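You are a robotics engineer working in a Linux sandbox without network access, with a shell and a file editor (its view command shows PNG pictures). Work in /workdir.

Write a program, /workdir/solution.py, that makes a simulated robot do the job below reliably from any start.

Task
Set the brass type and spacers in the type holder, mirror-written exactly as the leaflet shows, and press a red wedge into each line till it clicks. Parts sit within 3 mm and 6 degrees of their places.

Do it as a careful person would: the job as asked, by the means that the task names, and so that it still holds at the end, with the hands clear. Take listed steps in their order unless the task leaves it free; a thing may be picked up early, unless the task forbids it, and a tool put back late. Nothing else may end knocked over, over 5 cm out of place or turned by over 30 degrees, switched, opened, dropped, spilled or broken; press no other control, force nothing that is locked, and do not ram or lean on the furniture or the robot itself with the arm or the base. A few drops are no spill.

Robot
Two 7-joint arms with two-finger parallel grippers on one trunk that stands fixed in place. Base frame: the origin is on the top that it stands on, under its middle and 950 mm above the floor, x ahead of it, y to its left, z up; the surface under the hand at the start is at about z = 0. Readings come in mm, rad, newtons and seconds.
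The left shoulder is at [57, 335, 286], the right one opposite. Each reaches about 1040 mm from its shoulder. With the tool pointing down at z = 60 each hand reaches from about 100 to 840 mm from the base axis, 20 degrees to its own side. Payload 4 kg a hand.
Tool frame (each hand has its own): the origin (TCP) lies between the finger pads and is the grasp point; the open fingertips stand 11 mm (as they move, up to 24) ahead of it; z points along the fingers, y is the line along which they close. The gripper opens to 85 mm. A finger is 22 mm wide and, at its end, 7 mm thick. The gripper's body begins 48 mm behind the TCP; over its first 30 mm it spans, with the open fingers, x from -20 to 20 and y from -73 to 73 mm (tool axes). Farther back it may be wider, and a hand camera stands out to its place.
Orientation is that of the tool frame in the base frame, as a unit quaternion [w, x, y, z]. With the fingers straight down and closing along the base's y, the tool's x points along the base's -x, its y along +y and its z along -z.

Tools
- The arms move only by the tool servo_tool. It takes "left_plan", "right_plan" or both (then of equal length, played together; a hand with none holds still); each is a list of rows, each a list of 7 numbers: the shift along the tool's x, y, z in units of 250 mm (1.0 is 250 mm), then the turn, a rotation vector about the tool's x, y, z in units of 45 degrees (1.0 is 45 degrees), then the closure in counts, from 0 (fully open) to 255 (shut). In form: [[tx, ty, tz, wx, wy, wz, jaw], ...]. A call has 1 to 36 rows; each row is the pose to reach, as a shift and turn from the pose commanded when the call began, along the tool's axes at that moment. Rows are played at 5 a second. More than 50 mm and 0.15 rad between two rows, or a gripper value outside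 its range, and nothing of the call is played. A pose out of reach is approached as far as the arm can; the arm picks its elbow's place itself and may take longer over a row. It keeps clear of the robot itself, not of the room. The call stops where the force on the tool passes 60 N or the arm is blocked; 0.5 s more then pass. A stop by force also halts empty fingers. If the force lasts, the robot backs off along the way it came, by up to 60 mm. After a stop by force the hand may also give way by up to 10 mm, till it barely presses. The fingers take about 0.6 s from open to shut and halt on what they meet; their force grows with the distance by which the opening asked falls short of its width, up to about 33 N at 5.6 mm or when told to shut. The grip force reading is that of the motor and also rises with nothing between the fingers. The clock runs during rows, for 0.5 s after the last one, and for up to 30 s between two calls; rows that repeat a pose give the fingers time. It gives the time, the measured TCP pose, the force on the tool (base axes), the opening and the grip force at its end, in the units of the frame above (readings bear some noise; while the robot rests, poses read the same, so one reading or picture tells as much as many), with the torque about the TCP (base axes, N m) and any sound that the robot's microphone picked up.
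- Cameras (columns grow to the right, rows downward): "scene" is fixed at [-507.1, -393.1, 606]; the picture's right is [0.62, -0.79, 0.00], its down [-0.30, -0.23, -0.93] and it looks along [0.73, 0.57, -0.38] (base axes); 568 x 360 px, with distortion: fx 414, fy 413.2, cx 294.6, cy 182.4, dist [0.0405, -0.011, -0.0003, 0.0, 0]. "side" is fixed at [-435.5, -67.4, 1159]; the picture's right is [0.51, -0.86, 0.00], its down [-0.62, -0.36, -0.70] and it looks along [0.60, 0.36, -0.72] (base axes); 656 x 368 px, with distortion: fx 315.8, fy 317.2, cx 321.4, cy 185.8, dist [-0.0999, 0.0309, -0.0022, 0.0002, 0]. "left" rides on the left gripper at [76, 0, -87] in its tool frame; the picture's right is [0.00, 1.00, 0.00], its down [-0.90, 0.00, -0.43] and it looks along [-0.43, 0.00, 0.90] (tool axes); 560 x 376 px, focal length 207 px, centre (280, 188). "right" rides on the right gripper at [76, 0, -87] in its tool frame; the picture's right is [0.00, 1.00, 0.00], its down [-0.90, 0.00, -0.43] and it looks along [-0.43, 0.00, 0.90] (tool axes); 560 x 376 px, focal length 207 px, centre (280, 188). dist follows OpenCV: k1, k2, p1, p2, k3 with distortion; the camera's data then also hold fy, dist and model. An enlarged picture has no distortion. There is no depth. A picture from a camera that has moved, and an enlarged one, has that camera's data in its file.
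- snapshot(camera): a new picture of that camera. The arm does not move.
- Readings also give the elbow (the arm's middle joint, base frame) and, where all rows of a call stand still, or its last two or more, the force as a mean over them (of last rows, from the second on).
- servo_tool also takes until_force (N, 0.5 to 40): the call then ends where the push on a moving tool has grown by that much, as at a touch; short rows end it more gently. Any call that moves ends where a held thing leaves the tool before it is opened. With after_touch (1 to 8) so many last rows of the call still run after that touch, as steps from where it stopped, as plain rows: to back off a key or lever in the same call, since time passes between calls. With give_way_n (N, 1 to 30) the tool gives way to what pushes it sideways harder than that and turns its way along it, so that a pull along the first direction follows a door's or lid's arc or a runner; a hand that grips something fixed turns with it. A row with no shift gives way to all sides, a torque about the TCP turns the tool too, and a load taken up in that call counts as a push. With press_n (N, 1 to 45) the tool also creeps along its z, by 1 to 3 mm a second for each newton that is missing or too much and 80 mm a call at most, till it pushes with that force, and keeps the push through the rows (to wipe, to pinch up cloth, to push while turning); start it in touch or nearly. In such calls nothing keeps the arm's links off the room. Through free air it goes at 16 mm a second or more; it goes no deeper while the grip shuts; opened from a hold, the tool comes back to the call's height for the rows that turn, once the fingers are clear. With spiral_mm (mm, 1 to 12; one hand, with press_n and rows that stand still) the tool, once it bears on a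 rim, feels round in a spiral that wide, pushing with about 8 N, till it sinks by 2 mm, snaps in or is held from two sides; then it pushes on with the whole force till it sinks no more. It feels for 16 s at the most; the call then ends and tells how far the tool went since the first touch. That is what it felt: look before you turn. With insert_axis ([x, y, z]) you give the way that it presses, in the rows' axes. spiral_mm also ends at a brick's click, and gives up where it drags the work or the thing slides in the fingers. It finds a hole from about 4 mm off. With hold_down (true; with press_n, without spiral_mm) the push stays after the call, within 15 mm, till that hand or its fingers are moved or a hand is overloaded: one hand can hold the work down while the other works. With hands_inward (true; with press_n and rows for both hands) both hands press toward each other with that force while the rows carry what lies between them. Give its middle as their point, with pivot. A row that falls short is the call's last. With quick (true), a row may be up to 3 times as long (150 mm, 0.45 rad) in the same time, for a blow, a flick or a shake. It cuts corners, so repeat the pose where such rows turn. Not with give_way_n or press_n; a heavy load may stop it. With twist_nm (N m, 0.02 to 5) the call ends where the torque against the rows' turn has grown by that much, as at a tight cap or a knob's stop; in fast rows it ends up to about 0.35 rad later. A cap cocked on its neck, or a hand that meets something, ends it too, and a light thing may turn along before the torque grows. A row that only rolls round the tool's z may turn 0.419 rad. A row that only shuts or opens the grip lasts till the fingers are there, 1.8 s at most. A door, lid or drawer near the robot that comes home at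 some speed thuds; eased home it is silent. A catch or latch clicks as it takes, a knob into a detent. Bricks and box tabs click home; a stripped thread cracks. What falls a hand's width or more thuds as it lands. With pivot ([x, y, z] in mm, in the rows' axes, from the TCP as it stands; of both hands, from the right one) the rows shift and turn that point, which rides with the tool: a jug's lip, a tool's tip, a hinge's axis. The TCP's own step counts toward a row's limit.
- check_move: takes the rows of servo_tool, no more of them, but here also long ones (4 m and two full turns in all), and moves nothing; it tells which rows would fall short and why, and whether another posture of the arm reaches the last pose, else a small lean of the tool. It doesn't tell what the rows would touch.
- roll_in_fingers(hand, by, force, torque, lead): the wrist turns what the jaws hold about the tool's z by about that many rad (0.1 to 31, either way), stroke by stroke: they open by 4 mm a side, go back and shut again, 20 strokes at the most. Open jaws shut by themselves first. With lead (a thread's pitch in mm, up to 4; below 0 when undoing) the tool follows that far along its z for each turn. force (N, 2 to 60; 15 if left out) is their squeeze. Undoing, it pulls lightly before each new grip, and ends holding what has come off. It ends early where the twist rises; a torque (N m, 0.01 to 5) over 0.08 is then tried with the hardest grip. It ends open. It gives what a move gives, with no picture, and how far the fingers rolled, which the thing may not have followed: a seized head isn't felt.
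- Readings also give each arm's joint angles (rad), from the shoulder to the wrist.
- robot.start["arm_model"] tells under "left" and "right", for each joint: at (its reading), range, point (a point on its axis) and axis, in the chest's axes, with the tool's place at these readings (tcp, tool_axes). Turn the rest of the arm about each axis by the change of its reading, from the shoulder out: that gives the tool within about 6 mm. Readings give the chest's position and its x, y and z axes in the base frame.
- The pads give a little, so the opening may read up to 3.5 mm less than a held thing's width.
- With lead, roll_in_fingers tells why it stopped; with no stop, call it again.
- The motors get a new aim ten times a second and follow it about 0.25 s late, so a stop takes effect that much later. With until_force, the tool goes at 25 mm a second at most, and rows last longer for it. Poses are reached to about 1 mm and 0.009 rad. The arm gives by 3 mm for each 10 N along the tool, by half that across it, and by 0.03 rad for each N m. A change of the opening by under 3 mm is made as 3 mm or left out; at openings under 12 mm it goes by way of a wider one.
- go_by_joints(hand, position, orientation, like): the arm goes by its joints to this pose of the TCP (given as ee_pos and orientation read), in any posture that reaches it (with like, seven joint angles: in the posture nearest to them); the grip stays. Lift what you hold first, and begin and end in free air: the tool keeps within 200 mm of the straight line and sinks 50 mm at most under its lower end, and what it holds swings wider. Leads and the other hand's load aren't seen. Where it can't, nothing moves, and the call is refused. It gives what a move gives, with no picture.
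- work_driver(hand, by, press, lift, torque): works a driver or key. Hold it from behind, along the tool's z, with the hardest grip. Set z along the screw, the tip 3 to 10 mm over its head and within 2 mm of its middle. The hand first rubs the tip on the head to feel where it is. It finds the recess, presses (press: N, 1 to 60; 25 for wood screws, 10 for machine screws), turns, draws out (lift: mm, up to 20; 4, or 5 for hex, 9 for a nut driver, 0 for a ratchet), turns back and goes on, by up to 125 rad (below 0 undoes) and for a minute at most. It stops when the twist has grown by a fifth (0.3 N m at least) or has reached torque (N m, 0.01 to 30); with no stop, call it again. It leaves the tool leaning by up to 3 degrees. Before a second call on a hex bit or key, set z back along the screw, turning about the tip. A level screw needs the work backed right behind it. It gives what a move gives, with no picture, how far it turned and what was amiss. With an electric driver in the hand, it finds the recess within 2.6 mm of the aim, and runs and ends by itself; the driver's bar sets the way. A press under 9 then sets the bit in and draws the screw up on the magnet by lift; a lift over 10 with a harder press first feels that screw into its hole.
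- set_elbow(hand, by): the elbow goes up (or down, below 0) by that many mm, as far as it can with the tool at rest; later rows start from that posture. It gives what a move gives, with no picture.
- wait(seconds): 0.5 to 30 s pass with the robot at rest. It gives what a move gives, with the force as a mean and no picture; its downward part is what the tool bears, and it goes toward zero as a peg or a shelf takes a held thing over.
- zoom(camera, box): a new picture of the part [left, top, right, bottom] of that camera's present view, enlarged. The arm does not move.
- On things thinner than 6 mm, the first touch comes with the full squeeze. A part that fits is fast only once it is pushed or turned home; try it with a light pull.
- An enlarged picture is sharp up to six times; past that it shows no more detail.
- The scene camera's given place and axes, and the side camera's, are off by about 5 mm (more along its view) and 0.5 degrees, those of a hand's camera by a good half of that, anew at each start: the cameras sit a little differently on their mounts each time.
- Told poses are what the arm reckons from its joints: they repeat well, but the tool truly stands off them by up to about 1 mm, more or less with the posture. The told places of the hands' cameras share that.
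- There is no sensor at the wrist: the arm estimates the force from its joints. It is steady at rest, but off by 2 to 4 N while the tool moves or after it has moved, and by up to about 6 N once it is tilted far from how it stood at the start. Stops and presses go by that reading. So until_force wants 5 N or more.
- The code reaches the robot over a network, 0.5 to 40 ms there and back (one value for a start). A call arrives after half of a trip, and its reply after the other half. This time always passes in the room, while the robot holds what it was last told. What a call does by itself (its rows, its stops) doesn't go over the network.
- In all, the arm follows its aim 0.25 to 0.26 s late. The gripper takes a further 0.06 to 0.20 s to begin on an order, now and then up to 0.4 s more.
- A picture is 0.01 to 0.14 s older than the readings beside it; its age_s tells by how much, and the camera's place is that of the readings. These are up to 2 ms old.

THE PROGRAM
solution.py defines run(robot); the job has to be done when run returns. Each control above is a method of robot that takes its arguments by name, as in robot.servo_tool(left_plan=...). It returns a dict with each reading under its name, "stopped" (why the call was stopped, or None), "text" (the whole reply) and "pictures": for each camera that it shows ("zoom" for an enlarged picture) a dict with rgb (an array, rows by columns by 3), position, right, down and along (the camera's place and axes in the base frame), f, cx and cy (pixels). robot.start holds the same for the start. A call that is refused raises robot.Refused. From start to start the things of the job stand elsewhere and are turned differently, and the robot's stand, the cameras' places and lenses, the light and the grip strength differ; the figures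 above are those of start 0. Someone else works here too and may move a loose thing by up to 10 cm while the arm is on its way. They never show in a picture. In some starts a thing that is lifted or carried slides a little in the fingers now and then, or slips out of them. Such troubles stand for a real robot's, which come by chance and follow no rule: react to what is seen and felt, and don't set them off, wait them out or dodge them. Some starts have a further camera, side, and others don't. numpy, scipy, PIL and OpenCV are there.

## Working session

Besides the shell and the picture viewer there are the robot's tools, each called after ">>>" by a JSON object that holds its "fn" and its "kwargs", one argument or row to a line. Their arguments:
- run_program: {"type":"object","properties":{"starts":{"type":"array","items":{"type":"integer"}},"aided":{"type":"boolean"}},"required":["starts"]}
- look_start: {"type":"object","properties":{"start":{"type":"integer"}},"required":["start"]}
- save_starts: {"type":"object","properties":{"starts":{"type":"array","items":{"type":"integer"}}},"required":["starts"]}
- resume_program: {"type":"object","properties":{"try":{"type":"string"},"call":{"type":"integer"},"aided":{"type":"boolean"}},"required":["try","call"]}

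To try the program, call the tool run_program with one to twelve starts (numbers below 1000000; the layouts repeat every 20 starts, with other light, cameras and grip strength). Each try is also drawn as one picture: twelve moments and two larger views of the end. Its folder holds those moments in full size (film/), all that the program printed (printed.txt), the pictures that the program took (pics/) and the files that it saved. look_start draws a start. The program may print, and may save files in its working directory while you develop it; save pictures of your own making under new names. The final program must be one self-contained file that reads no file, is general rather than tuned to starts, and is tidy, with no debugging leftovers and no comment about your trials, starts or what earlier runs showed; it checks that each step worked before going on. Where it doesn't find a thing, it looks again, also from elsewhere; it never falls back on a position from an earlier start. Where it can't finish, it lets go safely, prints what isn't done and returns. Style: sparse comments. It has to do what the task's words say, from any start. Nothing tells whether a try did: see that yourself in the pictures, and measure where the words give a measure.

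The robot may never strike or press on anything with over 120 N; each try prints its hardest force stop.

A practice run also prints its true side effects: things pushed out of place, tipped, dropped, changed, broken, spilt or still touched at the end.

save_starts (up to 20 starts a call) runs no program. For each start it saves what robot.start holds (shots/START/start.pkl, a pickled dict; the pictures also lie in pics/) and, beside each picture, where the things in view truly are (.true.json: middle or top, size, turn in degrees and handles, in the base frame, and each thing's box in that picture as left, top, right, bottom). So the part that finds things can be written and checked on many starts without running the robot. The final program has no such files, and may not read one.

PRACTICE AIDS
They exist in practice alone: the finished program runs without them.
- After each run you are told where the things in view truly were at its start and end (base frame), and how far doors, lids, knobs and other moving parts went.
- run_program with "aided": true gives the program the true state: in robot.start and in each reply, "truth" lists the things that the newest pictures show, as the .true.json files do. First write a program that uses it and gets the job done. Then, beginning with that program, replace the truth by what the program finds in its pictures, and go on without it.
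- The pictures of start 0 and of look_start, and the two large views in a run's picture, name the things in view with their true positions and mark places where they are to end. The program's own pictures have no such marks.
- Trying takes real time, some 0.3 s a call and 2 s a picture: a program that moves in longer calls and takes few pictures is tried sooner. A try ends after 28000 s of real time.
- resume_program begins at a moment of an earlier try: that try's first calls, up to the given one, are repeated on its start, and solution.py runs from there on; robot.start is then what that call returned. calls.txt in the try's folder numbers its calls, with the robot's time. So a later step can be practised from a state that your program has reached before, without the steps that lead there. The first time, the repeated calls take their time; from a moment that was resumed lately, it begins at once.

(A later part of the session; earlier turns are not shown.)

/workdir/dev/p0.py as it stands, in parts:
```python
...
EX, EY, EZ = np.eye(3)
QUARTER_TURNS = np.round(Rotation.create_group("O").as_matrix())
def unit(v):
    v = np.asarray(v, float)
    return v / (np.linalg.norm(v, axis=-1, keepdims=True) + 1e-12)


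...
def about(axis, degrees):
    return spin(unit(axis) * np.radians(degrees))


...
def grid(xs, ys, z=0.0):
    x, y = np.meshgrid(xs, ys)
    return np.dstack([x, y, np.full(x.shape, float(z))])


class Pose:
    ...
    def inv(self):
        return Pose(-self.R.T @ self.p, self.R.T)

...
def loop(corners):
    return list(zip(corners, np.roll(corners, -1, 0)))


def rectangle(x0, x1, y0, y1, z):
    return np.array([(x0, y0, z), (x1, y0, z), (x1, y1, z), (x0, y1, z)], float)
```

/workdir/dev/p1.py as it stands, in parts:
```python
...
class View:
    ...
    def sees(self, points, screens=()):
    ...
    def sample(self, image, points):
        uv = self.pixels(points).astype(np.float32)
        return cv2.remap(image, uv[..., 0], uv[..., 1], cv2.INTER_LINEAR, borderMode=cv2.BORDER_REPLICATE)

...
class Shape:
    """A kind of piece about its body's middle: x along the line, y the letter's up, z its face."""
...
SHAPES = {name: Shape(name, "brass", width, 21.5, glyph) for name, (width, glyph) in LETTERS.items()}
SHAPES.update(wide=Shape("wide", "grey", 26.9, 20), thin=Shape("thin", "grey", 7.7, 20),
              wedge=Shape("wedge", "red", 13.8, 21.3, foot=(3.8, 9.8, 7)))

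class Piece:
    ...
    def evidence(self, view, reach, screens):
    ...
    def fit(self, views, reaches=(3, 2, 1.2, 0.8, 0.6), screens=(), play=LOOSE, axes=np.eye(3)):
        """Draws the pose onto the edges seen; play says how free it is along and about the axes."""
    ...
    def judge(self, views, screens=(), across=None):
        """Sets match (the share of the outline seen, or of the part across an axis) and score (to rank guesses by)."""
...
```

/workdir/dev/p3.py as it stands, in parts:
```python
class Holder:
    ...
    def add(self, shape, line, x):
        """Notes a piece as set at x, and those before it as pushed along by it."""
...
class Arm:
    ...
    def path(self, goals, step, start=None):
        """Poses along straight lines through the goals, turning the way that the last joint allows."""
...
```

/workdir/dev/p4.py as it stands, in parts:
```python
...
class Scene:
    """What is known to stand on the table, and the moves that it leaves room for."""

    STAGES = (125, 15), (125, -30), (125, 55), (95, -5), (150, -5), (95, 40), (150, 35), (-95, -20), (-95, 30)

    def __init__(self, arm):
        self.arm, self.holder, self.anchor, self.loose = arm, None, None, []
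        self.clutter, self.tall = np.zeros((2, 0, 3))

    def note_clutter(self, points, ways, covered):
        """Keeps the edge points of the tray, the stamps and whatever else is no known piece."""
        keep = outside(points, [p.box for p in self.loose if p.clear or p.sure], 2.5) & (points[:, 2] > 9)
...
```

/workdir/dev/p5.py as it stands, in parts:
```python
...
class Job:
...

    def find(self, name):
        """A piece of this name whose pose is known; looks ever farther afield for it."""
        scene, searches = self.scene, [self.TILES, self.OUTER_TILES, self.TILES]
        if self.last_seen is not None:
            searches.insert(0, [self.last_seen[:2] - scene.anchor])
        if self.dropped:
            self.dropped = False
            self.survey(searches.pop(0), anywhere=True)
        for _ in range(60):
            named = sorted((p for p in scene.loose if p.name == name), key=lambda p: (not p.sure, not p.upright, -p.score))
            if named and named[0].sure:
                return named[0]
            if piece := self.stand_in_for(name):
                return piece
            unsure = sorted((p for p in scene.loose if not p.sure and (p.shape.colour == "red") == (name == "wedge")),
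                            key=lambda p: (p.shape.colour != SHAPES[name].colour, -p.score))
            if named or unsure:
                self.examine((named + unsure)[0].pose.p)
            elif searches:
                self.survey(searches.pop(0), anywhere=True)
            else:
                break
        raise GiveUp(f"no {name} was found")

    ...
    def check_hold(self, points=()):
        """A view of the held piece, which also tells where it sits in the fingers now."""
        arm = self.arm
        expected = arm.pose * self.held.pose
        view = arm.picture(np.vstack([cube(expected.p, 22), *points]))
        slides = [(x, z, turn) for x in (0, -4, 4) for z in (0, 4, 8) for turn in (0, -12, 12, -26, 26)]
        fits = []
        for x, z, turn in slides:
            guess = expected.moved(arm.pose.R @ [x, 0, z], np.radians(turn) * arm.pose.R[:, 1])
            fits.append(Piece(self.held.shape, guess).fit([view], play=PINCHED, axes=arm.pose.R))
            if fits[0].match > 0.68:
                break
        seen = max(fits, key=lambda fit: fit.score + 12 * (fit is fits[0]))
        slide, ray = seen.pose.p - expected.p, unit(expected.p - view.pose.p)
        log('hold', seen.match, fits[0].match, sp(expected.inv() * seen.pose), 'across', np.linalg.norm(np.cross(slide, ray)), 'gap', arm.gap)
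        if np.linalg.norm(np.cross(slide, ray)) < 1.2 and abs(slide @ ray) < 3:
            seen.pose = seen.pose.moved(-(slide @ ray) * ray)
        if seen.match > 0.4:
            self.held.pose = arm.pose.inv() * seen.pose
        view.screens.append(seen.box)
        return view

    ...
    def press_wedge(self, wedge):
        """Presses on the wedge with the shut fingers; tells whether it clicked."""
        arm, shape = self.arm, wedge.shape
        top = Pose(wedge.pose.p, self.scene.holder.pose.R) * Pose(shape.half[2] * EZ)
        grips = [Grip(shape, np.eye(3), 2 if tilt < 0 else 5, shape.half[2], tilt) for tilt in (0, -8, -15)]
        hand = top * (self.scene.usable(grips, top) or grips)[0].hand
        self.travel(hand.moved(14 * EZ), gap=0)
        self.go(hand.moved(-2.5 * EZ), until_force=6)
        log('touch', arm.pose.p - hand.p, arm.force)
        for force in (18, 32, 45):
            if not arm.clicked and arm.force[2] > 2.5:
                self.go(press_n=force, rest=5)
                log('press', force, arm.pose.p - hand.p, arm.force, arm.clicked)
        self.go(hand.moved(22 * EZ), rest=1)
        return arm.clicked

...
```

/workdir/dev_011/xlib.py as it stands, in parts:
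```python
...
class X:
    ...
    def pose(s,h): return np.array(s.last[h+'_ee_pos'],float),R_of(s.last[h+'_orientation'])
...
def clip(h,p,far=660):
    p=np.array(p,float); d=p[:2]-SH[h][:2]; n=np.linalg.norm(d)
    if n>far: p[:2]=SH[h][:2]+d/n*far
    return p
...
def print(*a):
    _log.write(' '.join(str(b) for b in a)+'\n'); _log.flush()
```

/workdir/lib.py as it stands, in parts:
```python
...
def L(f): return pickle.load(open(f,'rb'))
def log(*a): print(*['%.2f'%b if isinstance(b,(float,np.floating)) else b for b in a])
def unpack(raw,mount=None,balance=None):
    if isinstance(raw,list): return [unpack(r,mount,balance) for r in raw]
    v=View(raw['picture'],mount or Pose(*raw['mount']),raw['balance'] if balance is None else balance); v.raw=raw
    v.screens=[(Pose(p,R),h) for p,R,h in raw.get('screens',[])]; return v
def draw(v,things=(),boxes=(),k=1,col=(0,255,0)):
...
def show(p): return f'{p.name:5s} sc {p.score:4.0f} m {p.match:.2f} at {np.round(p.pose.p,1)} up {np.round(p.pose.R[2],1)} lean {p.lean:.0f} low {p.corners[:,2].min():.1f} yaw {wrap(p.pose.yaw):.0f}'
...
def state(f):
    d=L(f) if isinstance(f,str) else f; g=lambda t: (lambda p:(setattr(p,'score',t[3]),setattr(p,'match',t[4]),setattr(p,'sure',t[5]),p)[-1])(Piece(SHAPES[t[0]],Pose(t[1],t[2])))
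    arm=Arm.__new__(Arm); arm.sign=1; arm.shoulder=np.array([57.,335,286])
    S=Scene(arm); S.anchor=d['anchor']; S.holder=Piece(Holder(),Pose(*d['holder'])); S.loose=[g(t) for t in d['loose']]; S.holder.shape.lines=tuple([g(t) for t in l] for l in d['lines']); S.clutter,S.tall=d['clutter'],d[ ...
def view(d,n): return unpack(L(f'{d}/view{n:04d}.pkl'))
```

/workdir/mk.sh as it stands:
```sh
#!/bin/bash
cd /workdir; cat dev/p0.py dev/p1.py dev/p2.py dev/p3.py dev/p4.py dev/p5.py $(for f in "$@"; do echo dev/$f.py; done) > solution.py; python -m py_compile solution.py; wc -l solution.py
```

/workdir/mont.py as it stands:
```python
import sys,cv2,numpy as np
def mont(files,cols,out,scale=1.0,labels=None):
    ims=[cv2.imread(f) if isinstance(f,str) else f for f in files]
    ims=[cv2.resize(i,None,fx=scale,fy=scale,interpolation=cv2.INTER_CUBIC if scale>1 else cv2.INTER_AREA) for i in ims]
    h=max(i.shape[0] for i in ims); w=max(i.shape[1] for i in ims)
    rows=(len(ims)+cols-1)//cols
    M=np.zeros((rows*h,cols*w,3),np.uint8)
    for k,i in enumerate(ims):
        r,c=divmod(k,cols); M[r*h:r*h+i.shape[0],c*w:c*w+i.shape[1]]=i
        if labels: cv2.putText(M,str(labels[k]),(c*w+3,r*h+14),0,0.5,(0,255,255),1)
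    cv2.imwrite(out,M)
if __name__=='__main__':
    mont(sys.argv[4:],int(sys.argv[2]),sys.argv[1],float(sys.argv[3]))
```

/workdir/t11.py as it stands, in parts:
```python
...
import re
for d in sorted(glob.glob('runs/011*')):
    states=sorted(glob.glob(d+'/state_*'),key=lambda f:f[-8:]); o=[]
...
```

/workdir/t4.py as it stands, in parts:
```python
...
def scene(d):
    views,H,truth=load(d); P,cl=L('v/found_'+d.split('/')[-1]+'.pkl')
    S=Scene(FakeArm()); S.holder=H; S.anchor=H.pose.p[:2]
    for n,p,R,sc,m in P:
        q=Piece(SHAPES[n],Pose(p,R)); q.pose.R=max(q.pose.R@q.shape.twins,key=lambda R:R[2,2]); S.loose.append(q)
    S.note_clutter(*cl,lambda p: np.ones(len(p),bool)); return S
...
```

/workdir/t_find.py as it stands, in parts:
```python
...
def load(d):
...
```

```bash
cd /workdir && for s in 22; do grep -v -E "channel|found|hover|closed" runs/012_start$s/log.txt | awk '/===== wedge/{f=1} f' | cut -c1-190 | head -90; done
```

```text
[189 484] ===== wedge
[198 511]   examined wedge sc 79 m 0.79 at [400.   11.1  15.6] up [-1.  0. -0.] lean 0 low 8.6 yaw 26 True
[198 515] plan wedge 52.47 ('[ 6.41  0.   -0.36] [  -0. -125.   -0.]', 45, 30.0) [493.   311.    10.65] [ -0.  -0. -90.]
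[206 552] hold 0.84 0.61 [-2.53  0.04 -7.48] [-0.  -1.5 -0. ] across 0.56 gap 20.80
[208 557] put [-0.45 -0.1  -0.75] [ 2.4  2.4 -1.4]
[210 559] ===== wedge
[230 603]   examined wedge sc 40 m 0.61 at [489.9 307.   11. ] up [0. 0. 1.] lean 0 low 0.3 yaw -89 True
[230 603] plan wedge 3.82 ('[-5.3   0.    1.15] [180.   0.   0.]', 119, 29.0) None
[238 616] hold 0.65 0.65 [-1.3  -0.11 -2.44] [ 0.  -1.4  0. ] across 0.27 gap 20.80
[240 620] lowered [-0.67 -0.35 -0.3 ] [ 1.8  3.6 -0.1]
[243 623] SET wedge 0.40 [-0.39 -0.18  0.32] [ 0.   0.  -1.1]
[243 623] ===== wedge
[245 628] touch [ 0.38  0.46 -0.52] [0.4 2.1 0.3]
[251 636] ===== wedge
[260 654]   examined wedge sc 44 m 0.73 at [385.1 368.8  28.2] up [ 0.1 -0.   1. ] lean 5 low 17.2 yaw -86 True
[262 675] touch [ 0.1  -0.51 -0.11] [0.5 1.5 1.1]
[268 687] ===== wedge
[277 712]   examined wedge sc 40 m 0.70 at [385.4 368.9  28.1] up [0.1 0.  1. ] lean 5 low 17.1 yaw -86 True
[279 734] touch [0.03 0.46 0.14] [1.  1.2 1.8]
[285 743] ===== wedge
[294 763]   examined wedge sc 44 m 0.73 at [385.3 369.1  27.9] up [0.1 0.  1. ] lean 5 low 16.9 yaw -86 True
[296 784] touch [0.28 0.35 0.08] [1.2 2.1 2. ]
[302 792] ===== wedge
[311 813]   examined wedge sc 38 m 0.68 at [385.3 368.6  28.2] up [ 0.1 -0.   1. ] lean 6 low 17.1 yaw -86 True
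[313 835] touch [ 0.14  0.39 -0.05] [1.7 1.1 0.8]
[319 844] ===== wedge
[327 864]   examined wedge sc 68 m 0.74 at [257.3  64.9   6.6] up [-1.  0. -0.] lean 0 low -0.4 yaw -25 True
[327 866] plan wedge 49.98 ('[ 6.41  0.   -0.36] [  -0. -125.   -0.]', 45, 30.0) [493.   311.    10.65] [ -0.  -0. -90.]
[335 904] hold 0.81 0.58 [-2.84  0.06 -7.47] [-0.  -1.6 -0. ] across 0.29 gap 20.80
[337 909] put [-0.06 -0.08 -1.01] [ 0.7  1.1 -2.2]
[339 913] ===== wedge
[353 956]   examined wedge sc 46 m 0.65 at [493.  307.9  11. ] up [0. 0. 1.] lean 0 low 0.3 yaw -90 True
[353 956] plan wedge 3.82 ('[-5.3   0.    1.15] [180.   0.   0.]', 119, 29.0) None
[361 974] hold 0.73 0.73 [-1.64 -0.13 -3.77] [-0.  -1.8 -0. ] across 0.69 gap 20.80
[363 979] hold 0.68 0.68 [-0.27 -0.1  -0.61] [-0.   0.2  0. ] across 0.16 gap 20.80
[366 986] lowered [  0.31  -0.56 -17.87] [1.  1.6 0.7]
[369 992] hold 0.77 0.77 [-0.16 -0.08 -0.31] [-0.  -0.1 -0. ] across 0.09 gap 20.80
[372 1000] lowered [ -0.43  -0.59 -17.62] [0.7 1.7 0.2]
[375 1005] hold 0.73 0.73 [-0.1  -0.09 -0.15] [0.  0.1 0. ] across 0.10 gap 20.80
[378 1014] lowered [ -1.15   1.09 -17.81] [1.4 0.3 0.5]
[381 1020] hold 0.79 0.79 [-0.19  0.08 -0.21] [-0.   0.2 -0. ] across 0.09 gap 20.80
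[384 1028] lowered [ -0.29  -2.2  -17.78] [1.  0.5 1.2]
[387 1034] hold 0.79 0.79 [-0.59  0.02 -0.51] [-0.  -0.6 -0. ] across 0.21 gap 20.80
[390 1042] lowered [ -0.44   1.98 -18.06] [0.2 0.8 1.7]
[391 1044] MISHAP File "solution.py", line 1568, in insert
[391 1044] ===== wedge
[393 1050] hold 0.79 0.79 [-0.52 -0.04 -0.86] [-0.  -0.5  0. ] across 0.08 gap 20.80
[395 1054] put [ 0.18  0.77 -0.94] [2.  1.4 0.4]
[406 1067]   examined wedge sc 43 m 0.63 at [493.2 310.3  10.8] up [0. 0. 1.] lean 0 low 0.2 yaw -85 True
[406 1067] plan wedge 3.82 ('[-5.3   0.    1.15] [180.   0.   0.]', 119, 29.0) None
[414 1082] hold 0.57 0.57 [ 0.15 -0.17  0.34] [ 0.   2.1 -0. ] across 0.17 gap 20.80
[417 1090] lowered [  1.27  -0.49 -21.65] [0.6 2.  1.1]
[420 1096] hold 0.73 0.58 [-1.63 -0.12 -4.4 ] [-0.  -4.3 -0. ] across 0.86 gap 20.80
[422 1100] hold 0.78 0.78 [ 0.13 -0.08  0.08] [-0.   0.4  0. ] across 0.10 gap 20.80
[425 1107] lowered [ -0.41  -0.67 -17.41] [-0.1  1.3  1.7]
[428 1112] hold 0.76 0.76 [-0.25 -0.07 -0.01] [-0.  -0.8  0. ] across 0.21 gap 20.80
[431 1119] lowered [ -0.37   1.22 -17.3 ] [-0.2  1.   1.8]
[434 1124] hold 0.80 0.80 [ 0.   -0.05  0.08] [-0.   0.4 -0. ] across 0.07 gap 20.80
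[437 1132] lowered [ -1.14  -1.57 -17.51] [1.5 0.5 0.3]
[440 1138] hold 0.79 0.79 [ 0.52 -0.05  0.02] [0.  0.2 0. ] across 0.41 gap 20.80
[443 1145] lowered [ -0.53   1.87 -17.32] [2.2 0.1 1.8]
[444 1146] MISHAP File "solution.py", line 1568, in insert
[444 1146] ===== wedge
[446 1152] hold 0.76 0.76 [-0.32 -0.08 -0.05] [-0.  -0.4 -0. ] across 0.25 gap 20.80
[448 1155] put [ 0.19  0.26 -0.56] [1.8 2.1 0.3]
[459 1177]   examined wedge sc 33 m 0.55 at [493.9 309.8  10.9] up [-0.  0.  1.] lean 0 low 0.2 yaw -86 True
[459 1177] plan wedge 3.82 ('[-5.3   0.    1.15] [180.   0.   0.]', 119, 29.0) None
[467 1201] hold 0.67 0.56 [-4.   -0.06 -8.87] [-0.   1.2 -0. ] across 1.46 gap 20.80
[467 1201] MISHAP File "solution.py", line 1548, in line_up
[467 1201] ===== wedge
[469 1208] hold 0.73 0.58 [ 0.84 -0.06  0.76] [ 0.  -3.4  0. ] across 0.33 gap 20.80
[471 1212] put [ 0.32 -0.41 -0.58] [1.  0.5 0.7]
[482 1228]   examined wedge sc 65 m 0.69 at [491.4 330.4   6.5] up [-1.  0. -0.] lean 1 low -0.6 yaw 77 False
[490 1242]   examined wedge sc 60 m 0.66 at [491.5 330.6   6.1] up [-1. -0. -0.] lean 1 low -1.0 yaw 76 True
[490 1245] plan wedge 64.94 ('[ 2.4   0.   -4.35] [127.3   0.  127.3]', 153, 30.0) [493.  311.    6.9] [ 58.1  75.7 -58.1]
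[498 1283] hold 0.75 0.75 [ 0.6  -0.28 -1.33] [0. 1. 0.] across 0.83 gap 20.80
[500 1289] put [ 0.21  0.11 -0.12] [0.7 1.1 2. ]
[502 1293] ===== wedge
[511 1315]   examined wedge sc 37 m 0.68 at [385.1 368.6  28.4] up [ 0.1 -0.   1. ] lean 5 low 17.4 yaw -86 True
[513 1336] touch [ 0.26 -0.02 -0.13] [1.3 1.9 1.4]
[519 1345] ===== wedge
[528 1364]   examined wedge sc 37 m 0.66 at [385.2 368.7  28.3] up [0.1 0.  1. ] lean 5 low 17.3 yaw -86 True
[530 1383] touch [-0.01  0.21 -0.18] [1.2 2.  1.9]
```

```bash
cd /workdir && grep -v -E "channel|found|hover|closed" runs/012_start28/log.txt | awk '/===== wedge/{f=1} /===== wide/{f=0} f' | cut -c1-190 | head -60; ls runs/012_start28 | grep -v -E "^view|^near|^survey" | tr '\n' ' '
```

```text
[343 938] ===== wedge
[352 966]   examined wedge sc 45 m 0.62 at [ 254.3 -145.2   19.8] up [0. 0. 1.] lean 1 low 9.0 yaw -90 True
[352 967] plan wedge 3.82 ('[-5.3   0.    1.15] [180.   0.   0.]', 119, 29.0) None
[360 1005] hold 0.77 0.54 [-1.81 -0.04 -3.8 ] [-0.  -1.2 -0. ] across 0.59 gap 20.70
[362 1010] hold 0.79 0.79 [-0.42 -0.09 -0.59] [-0.  -0.6 -0. ] across 0.08 gap 20.70
[364 1016] lowered [-1.59 -0.18 -0.56] [-0.3  1.3  1.8]
[367 1021] SET wedge 0.86 [-0.77  0.12  0.61] [-0.  -0.   0.1]
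[367 1021] ===== wedge
[369 1027] touch [ 0.84 -0.19 -0.57] [-1.1 -1.9  0.2]
[375 1036] ===== wedge
[384 1056]   examined wedge sc 51 m 0.81 at [319.7 167.8  28.1] up [0. 0. 1.] lean 2 low 17.3 yaw -91 True
[386 1076] touch [ 0.12 -0.52  0.08] [-0.3 -2.1  0.2]
[392 1083] ===== wedge
[401 1105]   examined wedge sc 48 m 0.77 at [319.4 167.6  28.4] up [ 0.1 -0.   1. ] lean 3 low 17.5 yaw -92 True
[403 1126] touch [ 0.31 -0.05 -0.22] [-0.2 -0.4 -0.4]
[409 1133] ===== wedge
[418 1154]   examined wedge sc 29 m 0.59 at [319.4 168.4  28.9] up [-0.2  0.   1. ] lean 11 low 17.7 yaw -92 True
[418 1154] plan wedge 3.82 ('[-5.3   0.    1.15] [180.   0.   0.]', 119, 29.0) None
[426 1180] hold 0.82 0.52 [-2.25 -0.15 -3.74] [ -0.  -14.1  -0. ] across 0.19 gap 20.70
[428 1184] hold 0.81 0.81 [-0.29  0.05  0.1 ] [0.  0.4 0. ] across 0.27 gap 20.70
[431 1194] lowered [-2.74  0.27 -4.53] [0.  0.9 0.6]
[434 1199] SET wedge 0.41 [1.95 0.1  5.05] [-0. -0.  0.]
[434 1199] ===== wedge
[436 1204] touch [ 0.01 -1.16 -2.15] [-0.2 -1.6 -0.6]
[442 1212] ===== wedge
[451 1237]   examined wedge sc 45 m 0.73 at [319.7 167.7  27.7] up [ 0.1 -0.   1. ] lean 5 low 16.8 yaw -91 True
[453 1255] touch [ 0.11 -0.45  0.51] [-1.2 -0.3  1.6]
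[459 1262] ===== wedge
[468 1285]   examined wedge sc 47 m 0.76 at [319.6 167.5  28.3] up [0.1 0.  1. ] lean 4 low 17.3 yaw -91 True
[470 1311] touch [ 0.14 -0.71  0.06] [-0.4  0.1  1.9]
[476 1321] ===== wedge
[485 1347]   examined wedge sc 50 m 0.78 at [319.6 167.5  28.3] up [ 0.1 -0.   1. ] lean 4 low 17.4 yaw -91 True
[487 1372] touch [0.09 0.36 0.03] [-0.5 -0.7  1.8]
[493 1382] ===== wedge
[502 1409]   examined wedge sc 50 m 0.78 at [319.8 167.7  28. ] up [ 0.1 -0.   1. ] lean 4 low 17.1 yaw -91 True
[504 1431] touch [-0.11 -0.4   0.02] [0.3 0.2 1.9]
[510 1441] ===== wedge
[519 1465]   examined wedge sc 50 m 0.77 at [319.7 167.4  28.5] up [0.1 0.  1. ] lean 3 low 17.7 yaw -91 True
[519 1465]   examined thin sc 11 m 0.46 at [328.7 196.   28.2] up [-0.6 -0.1  0.8] lean 38 low 16.5 yaw -85 False
[521 1487] touch [ 0.14  0.   -0.3 ] [-0.8 -2.1  1.3]
[527 1497] ===== wedge
[536 1517]   examined wedge sc 47 m 0.74 at [319.7 167.4  28.4] up [0.1 0.  1. ] lean 5 low 17.4 yaw -91 True
[538 1538] touch [-0.47 -0.28 -0.03] [-1.1 -0.8  1.9]
[544 1547] ===== wedge
[553 1574]   examined wedge sc 48 m 0.77 at [319.6 167.4  28.2] up [0.1 0.  1. ] lean 4 low 17.3 yaw -92 True
[555 1602] touch [-0.02  0.4   0.11] [ 0.3 -1.   2.6]
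[556 1609] press 18 [ 0.41  0.07 -0.09] [-1.9  0.4 17.5] False
[557 1616] TEXT ['heard: snap']
[557 1616] press 32 [ 0.31  0.17 -1.29] [-4.5  1.9 31.3] True
[697 2090] ===== wedge
[706 2109]   examined wedge sc 70 m 0.74 at [282.4 -26.6   6.3] up [-1. -0. -0.] lean 0 low -0.7 yaw -109 True
[706 2115] plan wedge 60.70 ('[ 6.41  0.   -0.36] [  -0. -125.   -0.]', 45, 30.0) [415.   111.    10.65] [ -0.  -0. -90.]
[715 2166] hold 0.84 0.58 [-0.54  0.03 -7.88] [-0.  -1.2  0. ] across 2.61 gap 20.70
[717 2171] put [ 0.39 -0.17 -0.32] [-1.6 -2.3 -2.9]
[719 2174] ===== wedge
[731 2200]   examined wedge sc 47 m 0.66 at [412.9 108.8  10.5] up [0. 0. 1.] lean 0 low -0.2 yaw -89 True
[731 2200] plan wedge 3.82 ('[-5.3   0.    1.15] [180.   0.   0.]', 119, 29.0) None
[739 2218] hold 0.80 0.49 [-1.67 -0.05 -3.58] [ 0.  -1.8  0. ] across 0.58 gap 20.70
[741 2224] hold 0.81 0.81 [-0.53 -0.02 -0.29] [-0.  -1.1 -0. ] across 0.26 gap 20.70
[743 2231] lowered [-1.57  0.47  0.44] [0.6 1.4 2.2]
calls.txt film film.png log.txt moves.txt pics printed.txt solution.py state_2_0674.pkl state_A_0187.pkl state_B_0171.pkl state_I_0299.pkl state_M_0329.pkl state_M_0623.pkl state_N_0201.pkl state_O_0343.pkl state_O_0609.pkl state_O_0637.pkl state_R_0157.pkl state_S_0315.pkl state_T_0595.pkl state_U_0143.pkl state_start_0062.pkl state_thin_0660.pkl state_wedge_0558.pkl state_wedge_0785.pkl state_wide_0581.pkl state_wide_0697.pkl 
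```

```bash
cd /workdir && cat > t13.py <<'E'
from lib import *
ims=[]
for d,n in (('runs/012_start28',360),('runs/012_start28',715),('runs/012_start22',206),('runs/012_start28',367),('runs/012_start28',378),('runs/012_start28',380)):
    f=f'{d}/view{n:04d}.pkl'
    if not os.path.exists(f): print('no',f); continue
    v=view(d,n); I=v.raw['picture']['rgb']; print(n,I.shape,v.f)
    r=(v.rgb[...,0]>2.3*v.rgb[...,1])&(v.rgb[...,0]>60)
    n_,lab,st,c=cv2.connectedComponentsWithStats(r.astype(np.uint8)); k=1+np.argmax(st[1:,4]); x,y=c[k].astype(int); s=int(max(st[k,2:4])*0.9)
    C=I[max(0,y-s):y+s,max(0,x-s):x+s]; ims.append(cv2.resize(C[...,::-1],(420,420),interpolation=cv2.INTER_CUBIC))
cv2.imwrite('o.png',np.vstack([np.hstack(ims[:3]),np.hstack((ims[3:]+ims)[:3])]))
E
python t13.py
```

```text
360 (376, 560, 3) 632.0
715 (376, 560, 3) 1010.2
206 (376, 560, 3) 1036.8
367 (376, 560, 3) 760.4
378 (376, 560, 3) 1176.2
380 (376, 560, 3) 1176.2
```

View /workdir/o.png

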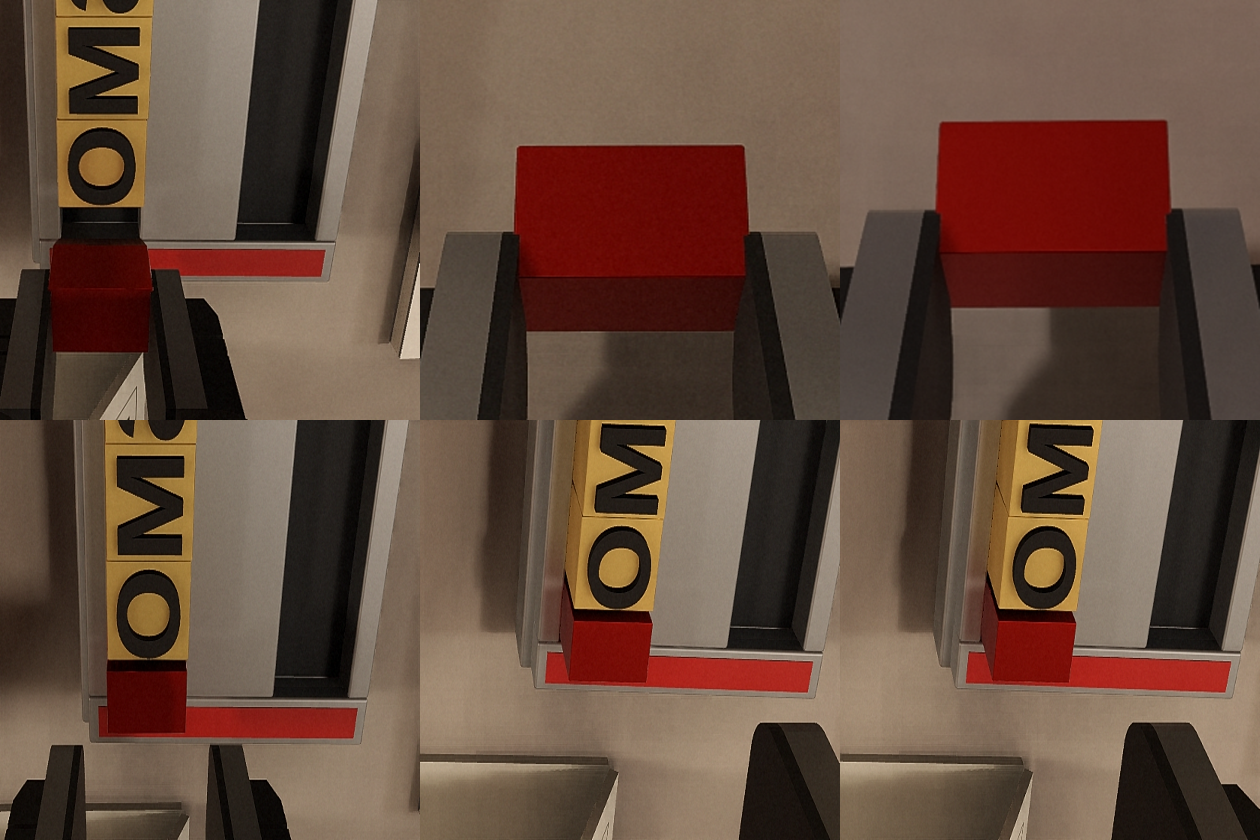

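```bash
cd /workdir && python - <<'E'
import json,glob
f=sorted(glob.glob('shots/*/pics/*left.true.json')+glob.glob('shots/*/*.true.json')+glob.glob('shots/*/pics/*.true.json'))
seen=set()
for g in f[:200]:
    d=json.load(open(g)); d=d if isinstance(d,list) else d.get('things',d)
    for t in d:
        if 'wedge' in json.dumps(t) and len(seen)<4 and str(t.get('size')) not in seen: seen.add(str(t.get('size'))); print(t)
E
grep -h -A3 "plan " runs/012_start28/log.txt | grep closed | cut -c1-60 | head -24
```

```text
[86 379] closed 20.70 21.00 -0.30 [0.3  0.59 0.39] [ 0.  -2.
[109 423] closed 20.70 21.00 -0.30 [-0.19 -0.    0.32] [-1.2
[134 474] closed 20.70 21.00 -0.30 [-0.    0.12  0.19] [-0.9
[148 495] closed 20.70 21.00 0.00 [-0.16 -0.1   0.39] [-1.  
[162 518] closed 20.70 21.00 0.00 [ 0.25  0.54 -0.04] [-1.5 
[177 545] closed 20.70 21.00 0.00 [-0.6   0.23 -0.15] [-1.  
[192 574] closed 20.70 21.00 0.00 [-0.14  0.57  0.23] [ 0.1 
[218 625] closed 20.70 21.00 0.00 [ 0.06  0.08 -0.36] [-2.5 
[241 676] closed 20.70 21.00 0.00 [-0.21  0.25 -0.06] [ 0.  
[265 741] closed 20.70 21.00 0.00 [-0.03 -0.08  0.28] [-2.  
[290 802] closed 20.70 21.00 0.00 [-0.13  0.36  0.22] [-0.4 
[305 837] closed 20.70 21.00 0.00 [-0.57  0.17  0.1 ] [-0.5 
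[320 877] closed 20.70 21.00 0.00 [-0.19  0.32  0.12] [-2.3 
[334 913] closed 20.70 21.00 0.00 [-0.02 -0.13  0.44] [-0.2 
[357 996] closed 20.70 21.00 0.00 [0.46 0.26 0.35] [-0.3 -0.
[423 1173] closed 20.70 21.00 0.00 [-0.41 -0.14  0.16] [0.3 
[572 1697] closed 20.70 21.00 0.00 [ 0.44 -0.46 -0.25] [-1.3
[586 1730] closed 20.70 21.00 0.00 [0.   0.14 0.  ] [0.8 0. 
[600 1766] closed 20.70 21.00 0.00 [-0.48  0.09  0.35] [-0.7
[614 1801] closed 20.70 21.00 0.00 [-0.14  0.35  0.15] [-0.3
[628 1835] closed 20.70 21.00 0.00 [ 0.22 -0.1  -0.22] [ 0.1
[651 1932] closed 20.70 21.00 0.00 [ 0.36 -0.08  0.19] [-0.4
[665 1974] closed 20.70 21.00 0.00 [-0.75  0.08  0.34] [-0.9
[688 2067] closed 20.70 21.00 0.00 [-0.48 -0.17  0.66] [-1.3
```

```bash
cd /workdir && cat > t14.py <<'E'
from lib import *
from scipy.optimize import minimize
import re
def make(q):
    tx,ty,mx,my,mh,fx,fy,H=q
    s=Shape('wedge','red',13.8,H,foot=(3.8,9.8,7)); z=H/2
    rings=[rectangle(-tx,tx,-ty,ty,z),rectangle(-mx,mx,-my,my,mh-z),rectangle(-fx,fx,-fy,fy,-z)]
    s.corners=np.vstack(rings)
    edges=loop(rings[0])+loop(rings[-1])+[e for a,b in zip(rings,rings[1:]) for e in zip(a,b)]+loop(rings[1])[1::2]
    P=[];A=[];Ln=[]
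    for a,b in edges:
        n=10; t=(np.arange(n)[:,None]+0.5)/n*0.9+0.05; P.append(a+t*(b-a)); A+= [unit(b-a)]*n; Ln+=[np.linalg.norm(b-a)/n]*n
    s.edges=np.vstack(P),np.array(A),np.array(Ln)
    pl=ConvexHull(s.corners).equations; s.normals=pl[:,:3]; s.borders=np.abs(s.edges[0]@pl[:,:3].T+pl[:,3])<1e-3
    return s
cases=[]
for d in sorted(glob.glob('runs/012*')):
    for l in open(d+'/log.txt'):
        m=re.match(r'\[(\d+) \d+\]\s+examined wedge sc (\d+) m (\S+) at \[(.*?)\] up \[(.*?)\] lean (\d+) low (\S+) yaw (\S+)',l)
        if m and float(m[3])>0.6 and float(m[7])<12 and os.path.exists(f'{d}/near{int(m[1]):04d}.pkl'):
            N=L(f'{d}/near{int(m[1]):04d}.pkl'); V=unpack(N['views']); p=np.array(m[4].split(),float); up=np.array(m[5].split(),float)
            best=max((Piece(SHAPES['wedge'],Pose(p,about(EZ,float(m[8])+dy)@Q)).judge(V) for Q in QUARTER_TURNS if Q[2]@up>0.9 for dy in (0,)),key=lambda g:g.score)
            best.fit(V,(1,0.6,0.5)); 
            if best.match>0.6: cases.append((V,best.pose))
    
print(len(cases)); pickle.dump([([v.raw for v in V],P.p,P.R) for V,P in cases],open('wedges.pkl','wb'))
q=np.array([6.9,10.5,6.9,10.5,7,3.8,9.8,21.3])
poses=[P for _,P in cases]
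for it in range(6):
    s=make(q); AA=np.eye(8)*1e-2; bb=np.zeros(8); ms=[]
    D=[(make(q+1e-3*e).edges[0]-s.edges[0])/1e-3 for e in np.eye(8)]
    for i,(V,_) in enumerate(cases):
        pc=Piece(s,poses[i]).fit(V,(0.8,0.6,0.5)); poses[i]=pc.pose; ms.append(pc.match)
        A=np.zeros((14,14)); b=np.zeros(14)
        for v in V:
            eye=pc.pose.inv()(v.pose.p); facing=unit(eye-s.edges[0])@s.normals.T>0.04; sh=(facing&s.borders).any(1)
            pts,nrm,off,cl,ln=pc.evidence(v,0.7,())
            w=ln*cl**2/(1+(off/0.3)**2)
            J=np.c_[nrm,np.cross(pts-pc.pose.p,nrm),np.array([np.sum((d[sh]@pc.pose.R.T)*nrm,1) for d in D]).T]
            A+=J.T@(J*w[:,None]); b+=J.T@(w*off)
        K=np.linalg.solve(A[:6,:6]+1e-3*np.eye(6),A[:6,6:]); AA+=A[6:,6:]-A[6:,:6]@K; bb+=b[6:]-K.T@b[:6]
    q=q+np.linalg.solve(AA,bb); print(q,np.mean(ms),np.sqrt(np.diag(np.linalg.inv(AA))))
E
python t14.py
```

```text
Traceback (most recent call last):
  File "/workdir/t14.py", line 22, in <module>
    best=max((Piece(SHAPES['wedge'],Pose(p,about(EZ,float(m[8])+dy)@Q)).judge(V) for Q in QUARTER_TURNS if Q[2]@up>0.9 for dy in (0,)),key=lambda g:g.score)
ValueError: max() iterable argument is empty
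```

```bash
cd /workdir && sed -i 's/if m and float(m\[3\])>0.6 and/if m and int(m[6])<3 and float(m[3])>0.6 and/' t14.py && python t14.py
```

```text
51
[ 6.64 10.44  6.59 10.43  6.88  3.8   9.8  21.32] 0.6817460395087003 [0.06 0.02 0.07 0.03 0.04 0.07 0.03 0.03]
[ 6.44 10.43  6.49 10.43  6.87  3.83  9.8  21.34] 0.7240113740612077 [0.04 0.02 0.06 0.02 0.04 0.07 0.03 0.03]
[ 6.41 10.42  6.47 10.43  6.86  3.83  9.8  21.34] 0.7413896562645665 [0.03 0.02 0.05 0.02 0.04 0.07 0.03 0.03]
[ 6.4  10.42  6.46 10.43  6.86  3.84  9.79 21.34] 0.7418884877352743 [0.03 0.02 0.05 0.02 0.04 0.07 0.03 0.03]
[ 6.4  10.42  6.46 10.43  6.86  3.84  9.79 21.34] 0.7412459464517746 [0.03 0.02 0.05 0.02 0.04 0.07 0.03 0.03]
[ 6.4  10.42  6.46 10.43  6.85  3.84  9.79 21.34] 0.7412933495879496 [0.03 0.02 0.05 0.02 0.04 0.07 0.03 0.03]
```

```bash
cd /workdir && sel(){ awk -v a=$2 -v b=$3 '{n=substr($1,2)+0} n>=a&&n<=b' runs/012_start$1/log.txt | grep -v -E "channel|found" | cut -c1-175; echo; }; sel 34 375 400; sel 33 283 315; sel 39 545 558
```

```text
[375 1038] closed 26.80 26.90 0.10 [-0.31  0.7  -0.09] [-0.1 -1.1  1.7]
[378 1047] hold 0.45 0.45 [-0.08 -1.52 -0.89] [0.2 0.  0. ] across 0.12 gap 26.80
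[380 1052] put [ 0.1   0.01 -0.34] [ 0.  -1.8  1.9]
[382 1055] ===== wide
[391 1066]   examined wide sc 53 m 0.67 at [423.7 210.5  10. ] up [0. 0. 1.] lean 1 low -0.3 yaw 31 True
[391 1066] plan wide 9.57 ('[-1.19  0.    3.35] [178.5   0.  -23.5]', 152, 29.0) None
[393 1071] hover wide sc -20 m 0.15 at [424.4 210.7  10. ] up [-0. -0.  1.] lean 1 low -0.3 yaw -150 shift [0.73 0.27 0.  ] -0.71
[393 1071] MISHAP File "solution.py", line 1452, in pick
[393 1071] ===== wide

[288 726]   examined wedge sc 68 m 0.71 at [217.1 -63.2  10.8] up [-0.9  0.5  0. ] lean 28 low -0.2 yaw -89 True
[288 727] plan wedge 76.03 ('[-2.95 -4.13  0.  ] [75.7 58.1 58.1]', 83, 30.3) [207.  172.    6.9] [ 58.1  75.7 -58.1]
[290 745] hover wedge sc 59 m 0.72 at [216.7 -62.9  10.8] up [-0.9  0.5  0. ] lean 28 low -0.2 yaw -89 shift [-0.42  0.33 -0.  ] -0.14
[293 751] closed 21.40 21.30 0.30 [ 0.06 -0.75  0.45] [-0.1  0.1 -0.1]
[296 761] hold 0.53 0.53 [ 2.03 -1.55 -0.24] [-0.  -0.  -0.3] across 0.47 gap 21.40
[299 768] put [-0.    0.18  7.99] [ 1.3 -0.3  0.3]
[301 771] ===== wedge
[310 789]   examined wedge sc 63 m 0.67 at [426.8 206.3   6.3] up [-1.  0. -0.] lean 1 low -0.8 yaw -105 True
[310 792] plan wedge 47.04 ('[3.91 0.   1.64] [  -0. -125.   -0.]', 62, 30.0) [427.   207.    10.65] [ -0.  -0. -90.]
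[312 809] hover wedge sc 44 m 0.60 at [426.7 206.8   6.3] up [ 1. -0. -0.] lean 1 low -0.8 yaw 75 shift [-0.08  0.5  -0.  ] -0.15
[315 813] closed 20.80 21.00 0.00 [ 0.1   0.31 -0.24] [ 1.  -1.1 -1.2]

[547 1568]   examined wedge sc 38 m 0.59 at [422.7 100.8  10.4] up [0. 0. 1.] lean 0 low -0.3 yaw -87 True
[547 1568] plan wedge 3.82 ('[-5.3   0.    1.15] [180.   0.   0.]', 119, 29.0) None
[549 1573] hover wedge sc 47 m 0.72 at [422.6 101.2  10.4] up [0. 0. 1.] lean 0 low -0.3 yaw -87 shift [-0.09  0.33 -0.  ] -0.11
[552 1577] closed 20.70 21.00 0.00 [ 0.5  -0.04  0.71] [1.8 2.1 0.7]
[555 1586] hold 0.60 0.46 [-3.44 -0.   -5.86] [0.  0.8 0. ] across 0.17 gap 20.70
[555 1586] MISHAP File "solution.py", line 1548, in line_up
[555 1586] ===== wedge
[557 1594] hold 0.59 0.59 [-0.1   0.01 -0.65] [-0.  -0.7 -0. ] across 0.25 gap 20.70
```

```bash
cd /workdir && sed -i 's/wedge=Shape("wedge", "red", 13.8, 21.3, foot=(3.8, 9.8, 7))/wedge=Shape("wedge", "red", 12.9, 21.3, foot=(3.85, 9.8, 6.9))/' dev/p1.py && cat > t15.py <<'E'
from lib import *
d='runs/012_start34'
N=L(d+'/near0391.pkl'); V=unpack(N['views']); v=view(d,393); h=view(d,378)
p=Piece(SHAPES['wide'],Pose([423.7,210.5,10],about(EZ,31))).fit(V,(1,0.6)); print(show(p))
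ims=[cv2.resize(draw(x,[p]),(560,376)) for x in V[:2]]+[cv2.resize(draw(v,[p]),(560,376)),cv2.resize(draw(v),(560,376))]
d='runs/012_start33'
ims+=[cv2.resize(draw(view(d,296)),(560,376)),cv2.resize(draw(unpack(L(d+'/near0310.pkl')['views'][0])),(560,376))]
cv2.imwrite('o.png',np.vstack([np.hstack(ims[i:i+2]) for i in (0,2,4)]))
E
python t15.py; grep -E "^\[(39[0-9]|40[0-9]|41[0-9]) " runs/012_start34/log.txt | cut -c1-150 | grep -v channel | tail -12; sed -n '/^29[6-9] /p' runs/012_start33/moves.txt | cut -c1-260
```

```text
wide  sc   53 m 0.67 at [423.7 210.5  10. ] up [0. 0. 1.] lean 1 low -0.1 yaw 31
[391 1066]   examined wide sc 53 m 0.67 at [423.7 210.5  10. ] up [0. 0. 1.] lean 1 low -0.3 yaw 31 True
[391 1066] plan wide 9.57 ('[-1.19  0.    3.35] [178.5   0.  -23.5]', 152, 29.0) None
[393 1071] hover wide sc -20 m 0.15 at [424.4 210.7  10. ] up [-0. -0.  1.] lean 1 low -0.3 yaw -150 shift [0.73 0.27 0.  ] -0.71
[393 1071] MISHAP File "solution.py", line 1452, in pick
[393 1071] ===== wide
[415 1104]   still 2 0.67 [ 0.    0.13 -0.  ] [ 0.   0.  -1.1]
[415 1115]   found wide sc 43 m 0.62 at [422.3 157.2  10.2] up [-0.  0.  1.] lean 1 low -0.0 yaw 32
297 servo_tool 1 t 435.5 p [208.7, 172.6, 40.9] F [1.0, 1.1, 5.0] w 21.4 j [0.475, 0.527, -0.093, 2.447, -0.389, 0.37, -0.442] el [250.9, 238.0, 650.2] 
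298 servo_tool 4 t 436.6 p [208.6, 172.3, 40.9] F [1.5, -0.1, 1.5] w 21.4 j [0.476, 0.525, -0.093, 2.45, -0.391, 0.365, -0.442] el [249.9, 238.0, 650.2] ["stopped in row 3 (left hand): the force on the tool changed by as much as was asked; the commanded pose n
299 servo_tool 3 t 437.7 p [208.5, 172.3, 40.9] F [1.3, -0.3, 0.3] w 21.4 j [0.476, 0.525, -0.093, 2.45, -0.391, 0.365, -0.442] el [249.9, 238.0, 650.2] 
```

View /workdir/o.png

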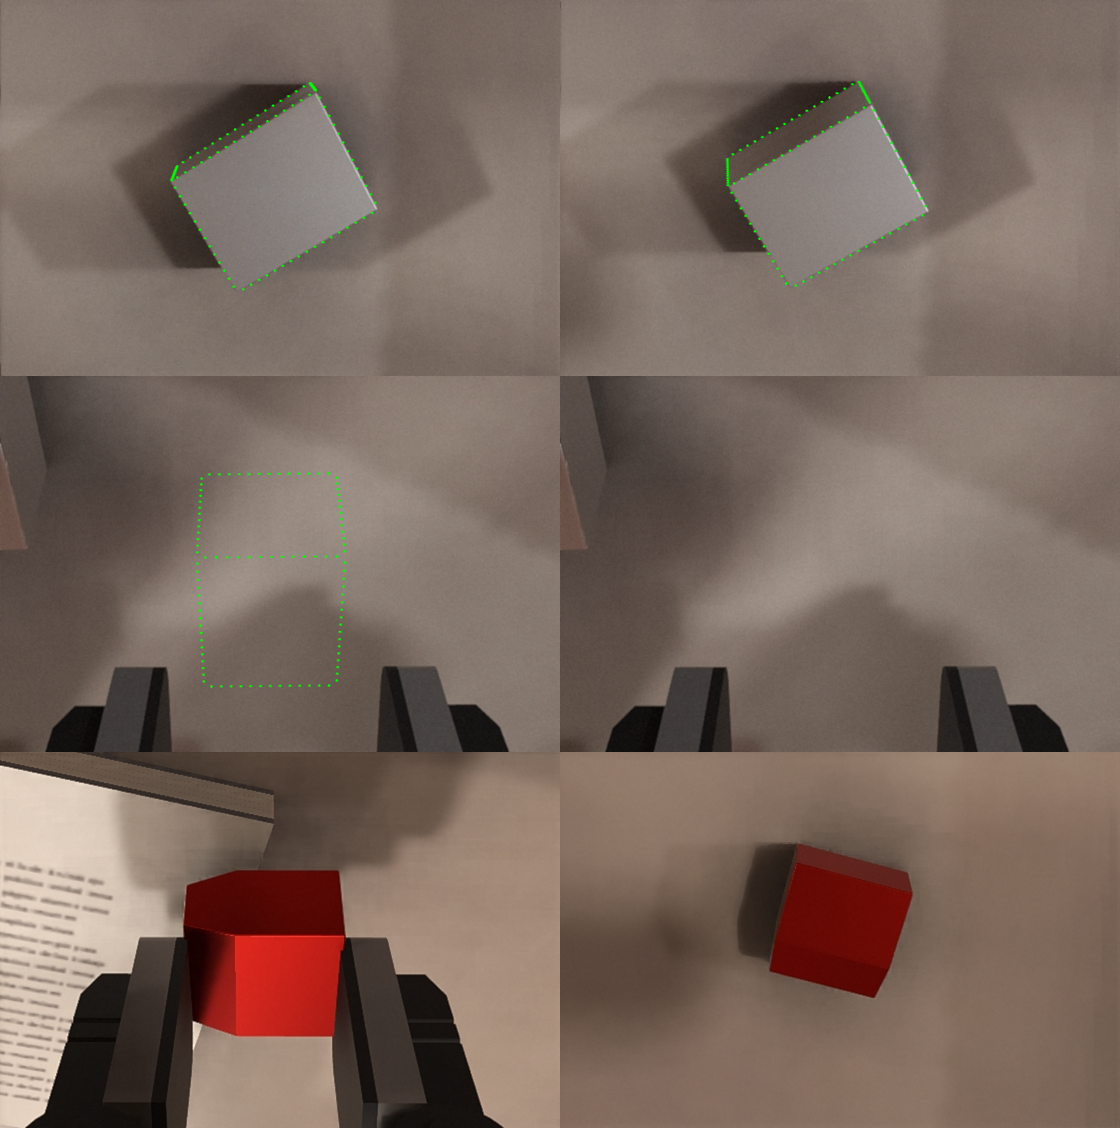

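```bash
cd /workdir && cat > t16.py <<'E'
from lib import *
ims=[]
for d in sorted(glob.glob('runs/012*'))+sorted(glob.glob('runs/011*')):
    fs=sorted(glob.glob(d+'/view00*.pkl')); S=state(glob.glob(d+'/state_start*')[0])
    v=unpack(L(fs[0]),mount=Pose(*L(glob.glob(d+'/state_start*')[0])['mount']))
    P=grid(S.anchor[0]+np.arange(-220,220,1.2),S.anchor[1]+np.arange(-160,160,1.2),0)
    I=np.ascontiguousarray(np.clip(v.sample(v.rgb,P)*v.sees(P)[...,None],0,255).astype(np.uint8)[...,::-1])
    for s in Scene.STAGES: cv2.circle(I,(int((s[0]+220)/1.2),int((s[1]+160)/1.2)),10,(0,255,0),1)
    I=np.ascontiguousarray(I[::-1]); cv2.putText(I,d[-7:],(5,20),0,0.6,(255,255,0),1); ims.append(I)
cv2.imwrite('o.png',np.vstack([np.hstack(ims[i:i+4]) for i in (0,4,8)]))
E
python t16.py
```

```text
(no output)
```

View /workdir/o.png

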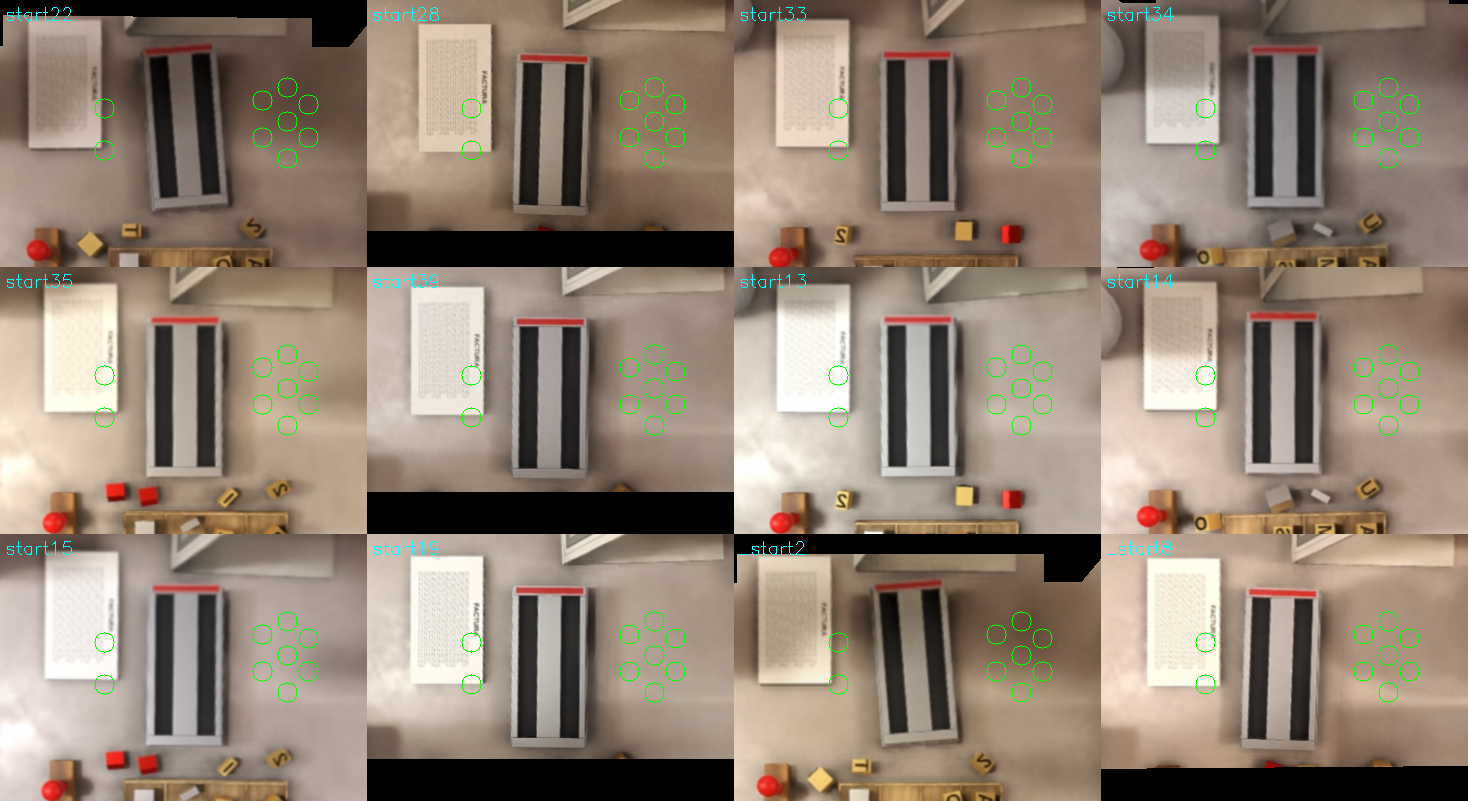

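```bash
cd /workdir && cp -r dev dev_012 && python - <<'E'
import re
def sub(f,a,b):
    s=open(f).read(); assert s.count(a)==1,(f,a,s.count(a)); open(f,'w').write(s.replace(a,b))
sub('dev/p4.py','(95, 40), (150, 35), (-95, -20), (-95, 30)','(95, 40), (150, 35), (160, -40), (90, -45)')
sub('dev/p5.py','''            if not arm.clicked and arm.force[2] > 2.5:
''','''            if not arm.clicked:
''')
sub('dev/p5.py','''        seen = max(fits, key=lambda fit: fit.score + 12 * (fit is fits[0]))
''','''        seen = max((fit for fit in fits if fit.match > fits[0].match + 0.1), key=lambda fit: fit.score, default=fits[0])
''')
sub('dev/p5.py','''            named = sorted((p for p in scene.loose if p.name == name), key=lambda p: (not p.sure, not p.upright, -p.score))
''','''            named = sorted((p for p in scene.loose if p.name == name),
                           key=lambda p: (not self.just_handled(p), not p.sure, not p.upright, -p.score))
''')
sub('dev/p5.py','''    def find(self, name):
''','''    def just_handled(self, piece):
        return self.last_seen is not None and np.linalg.norm(piece.pose.p[:2] - self.last_seen[:2]) < 28

    def find(self, name):
''')
E
./mk.sh dbg
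```

```text
1747 solution.py
```

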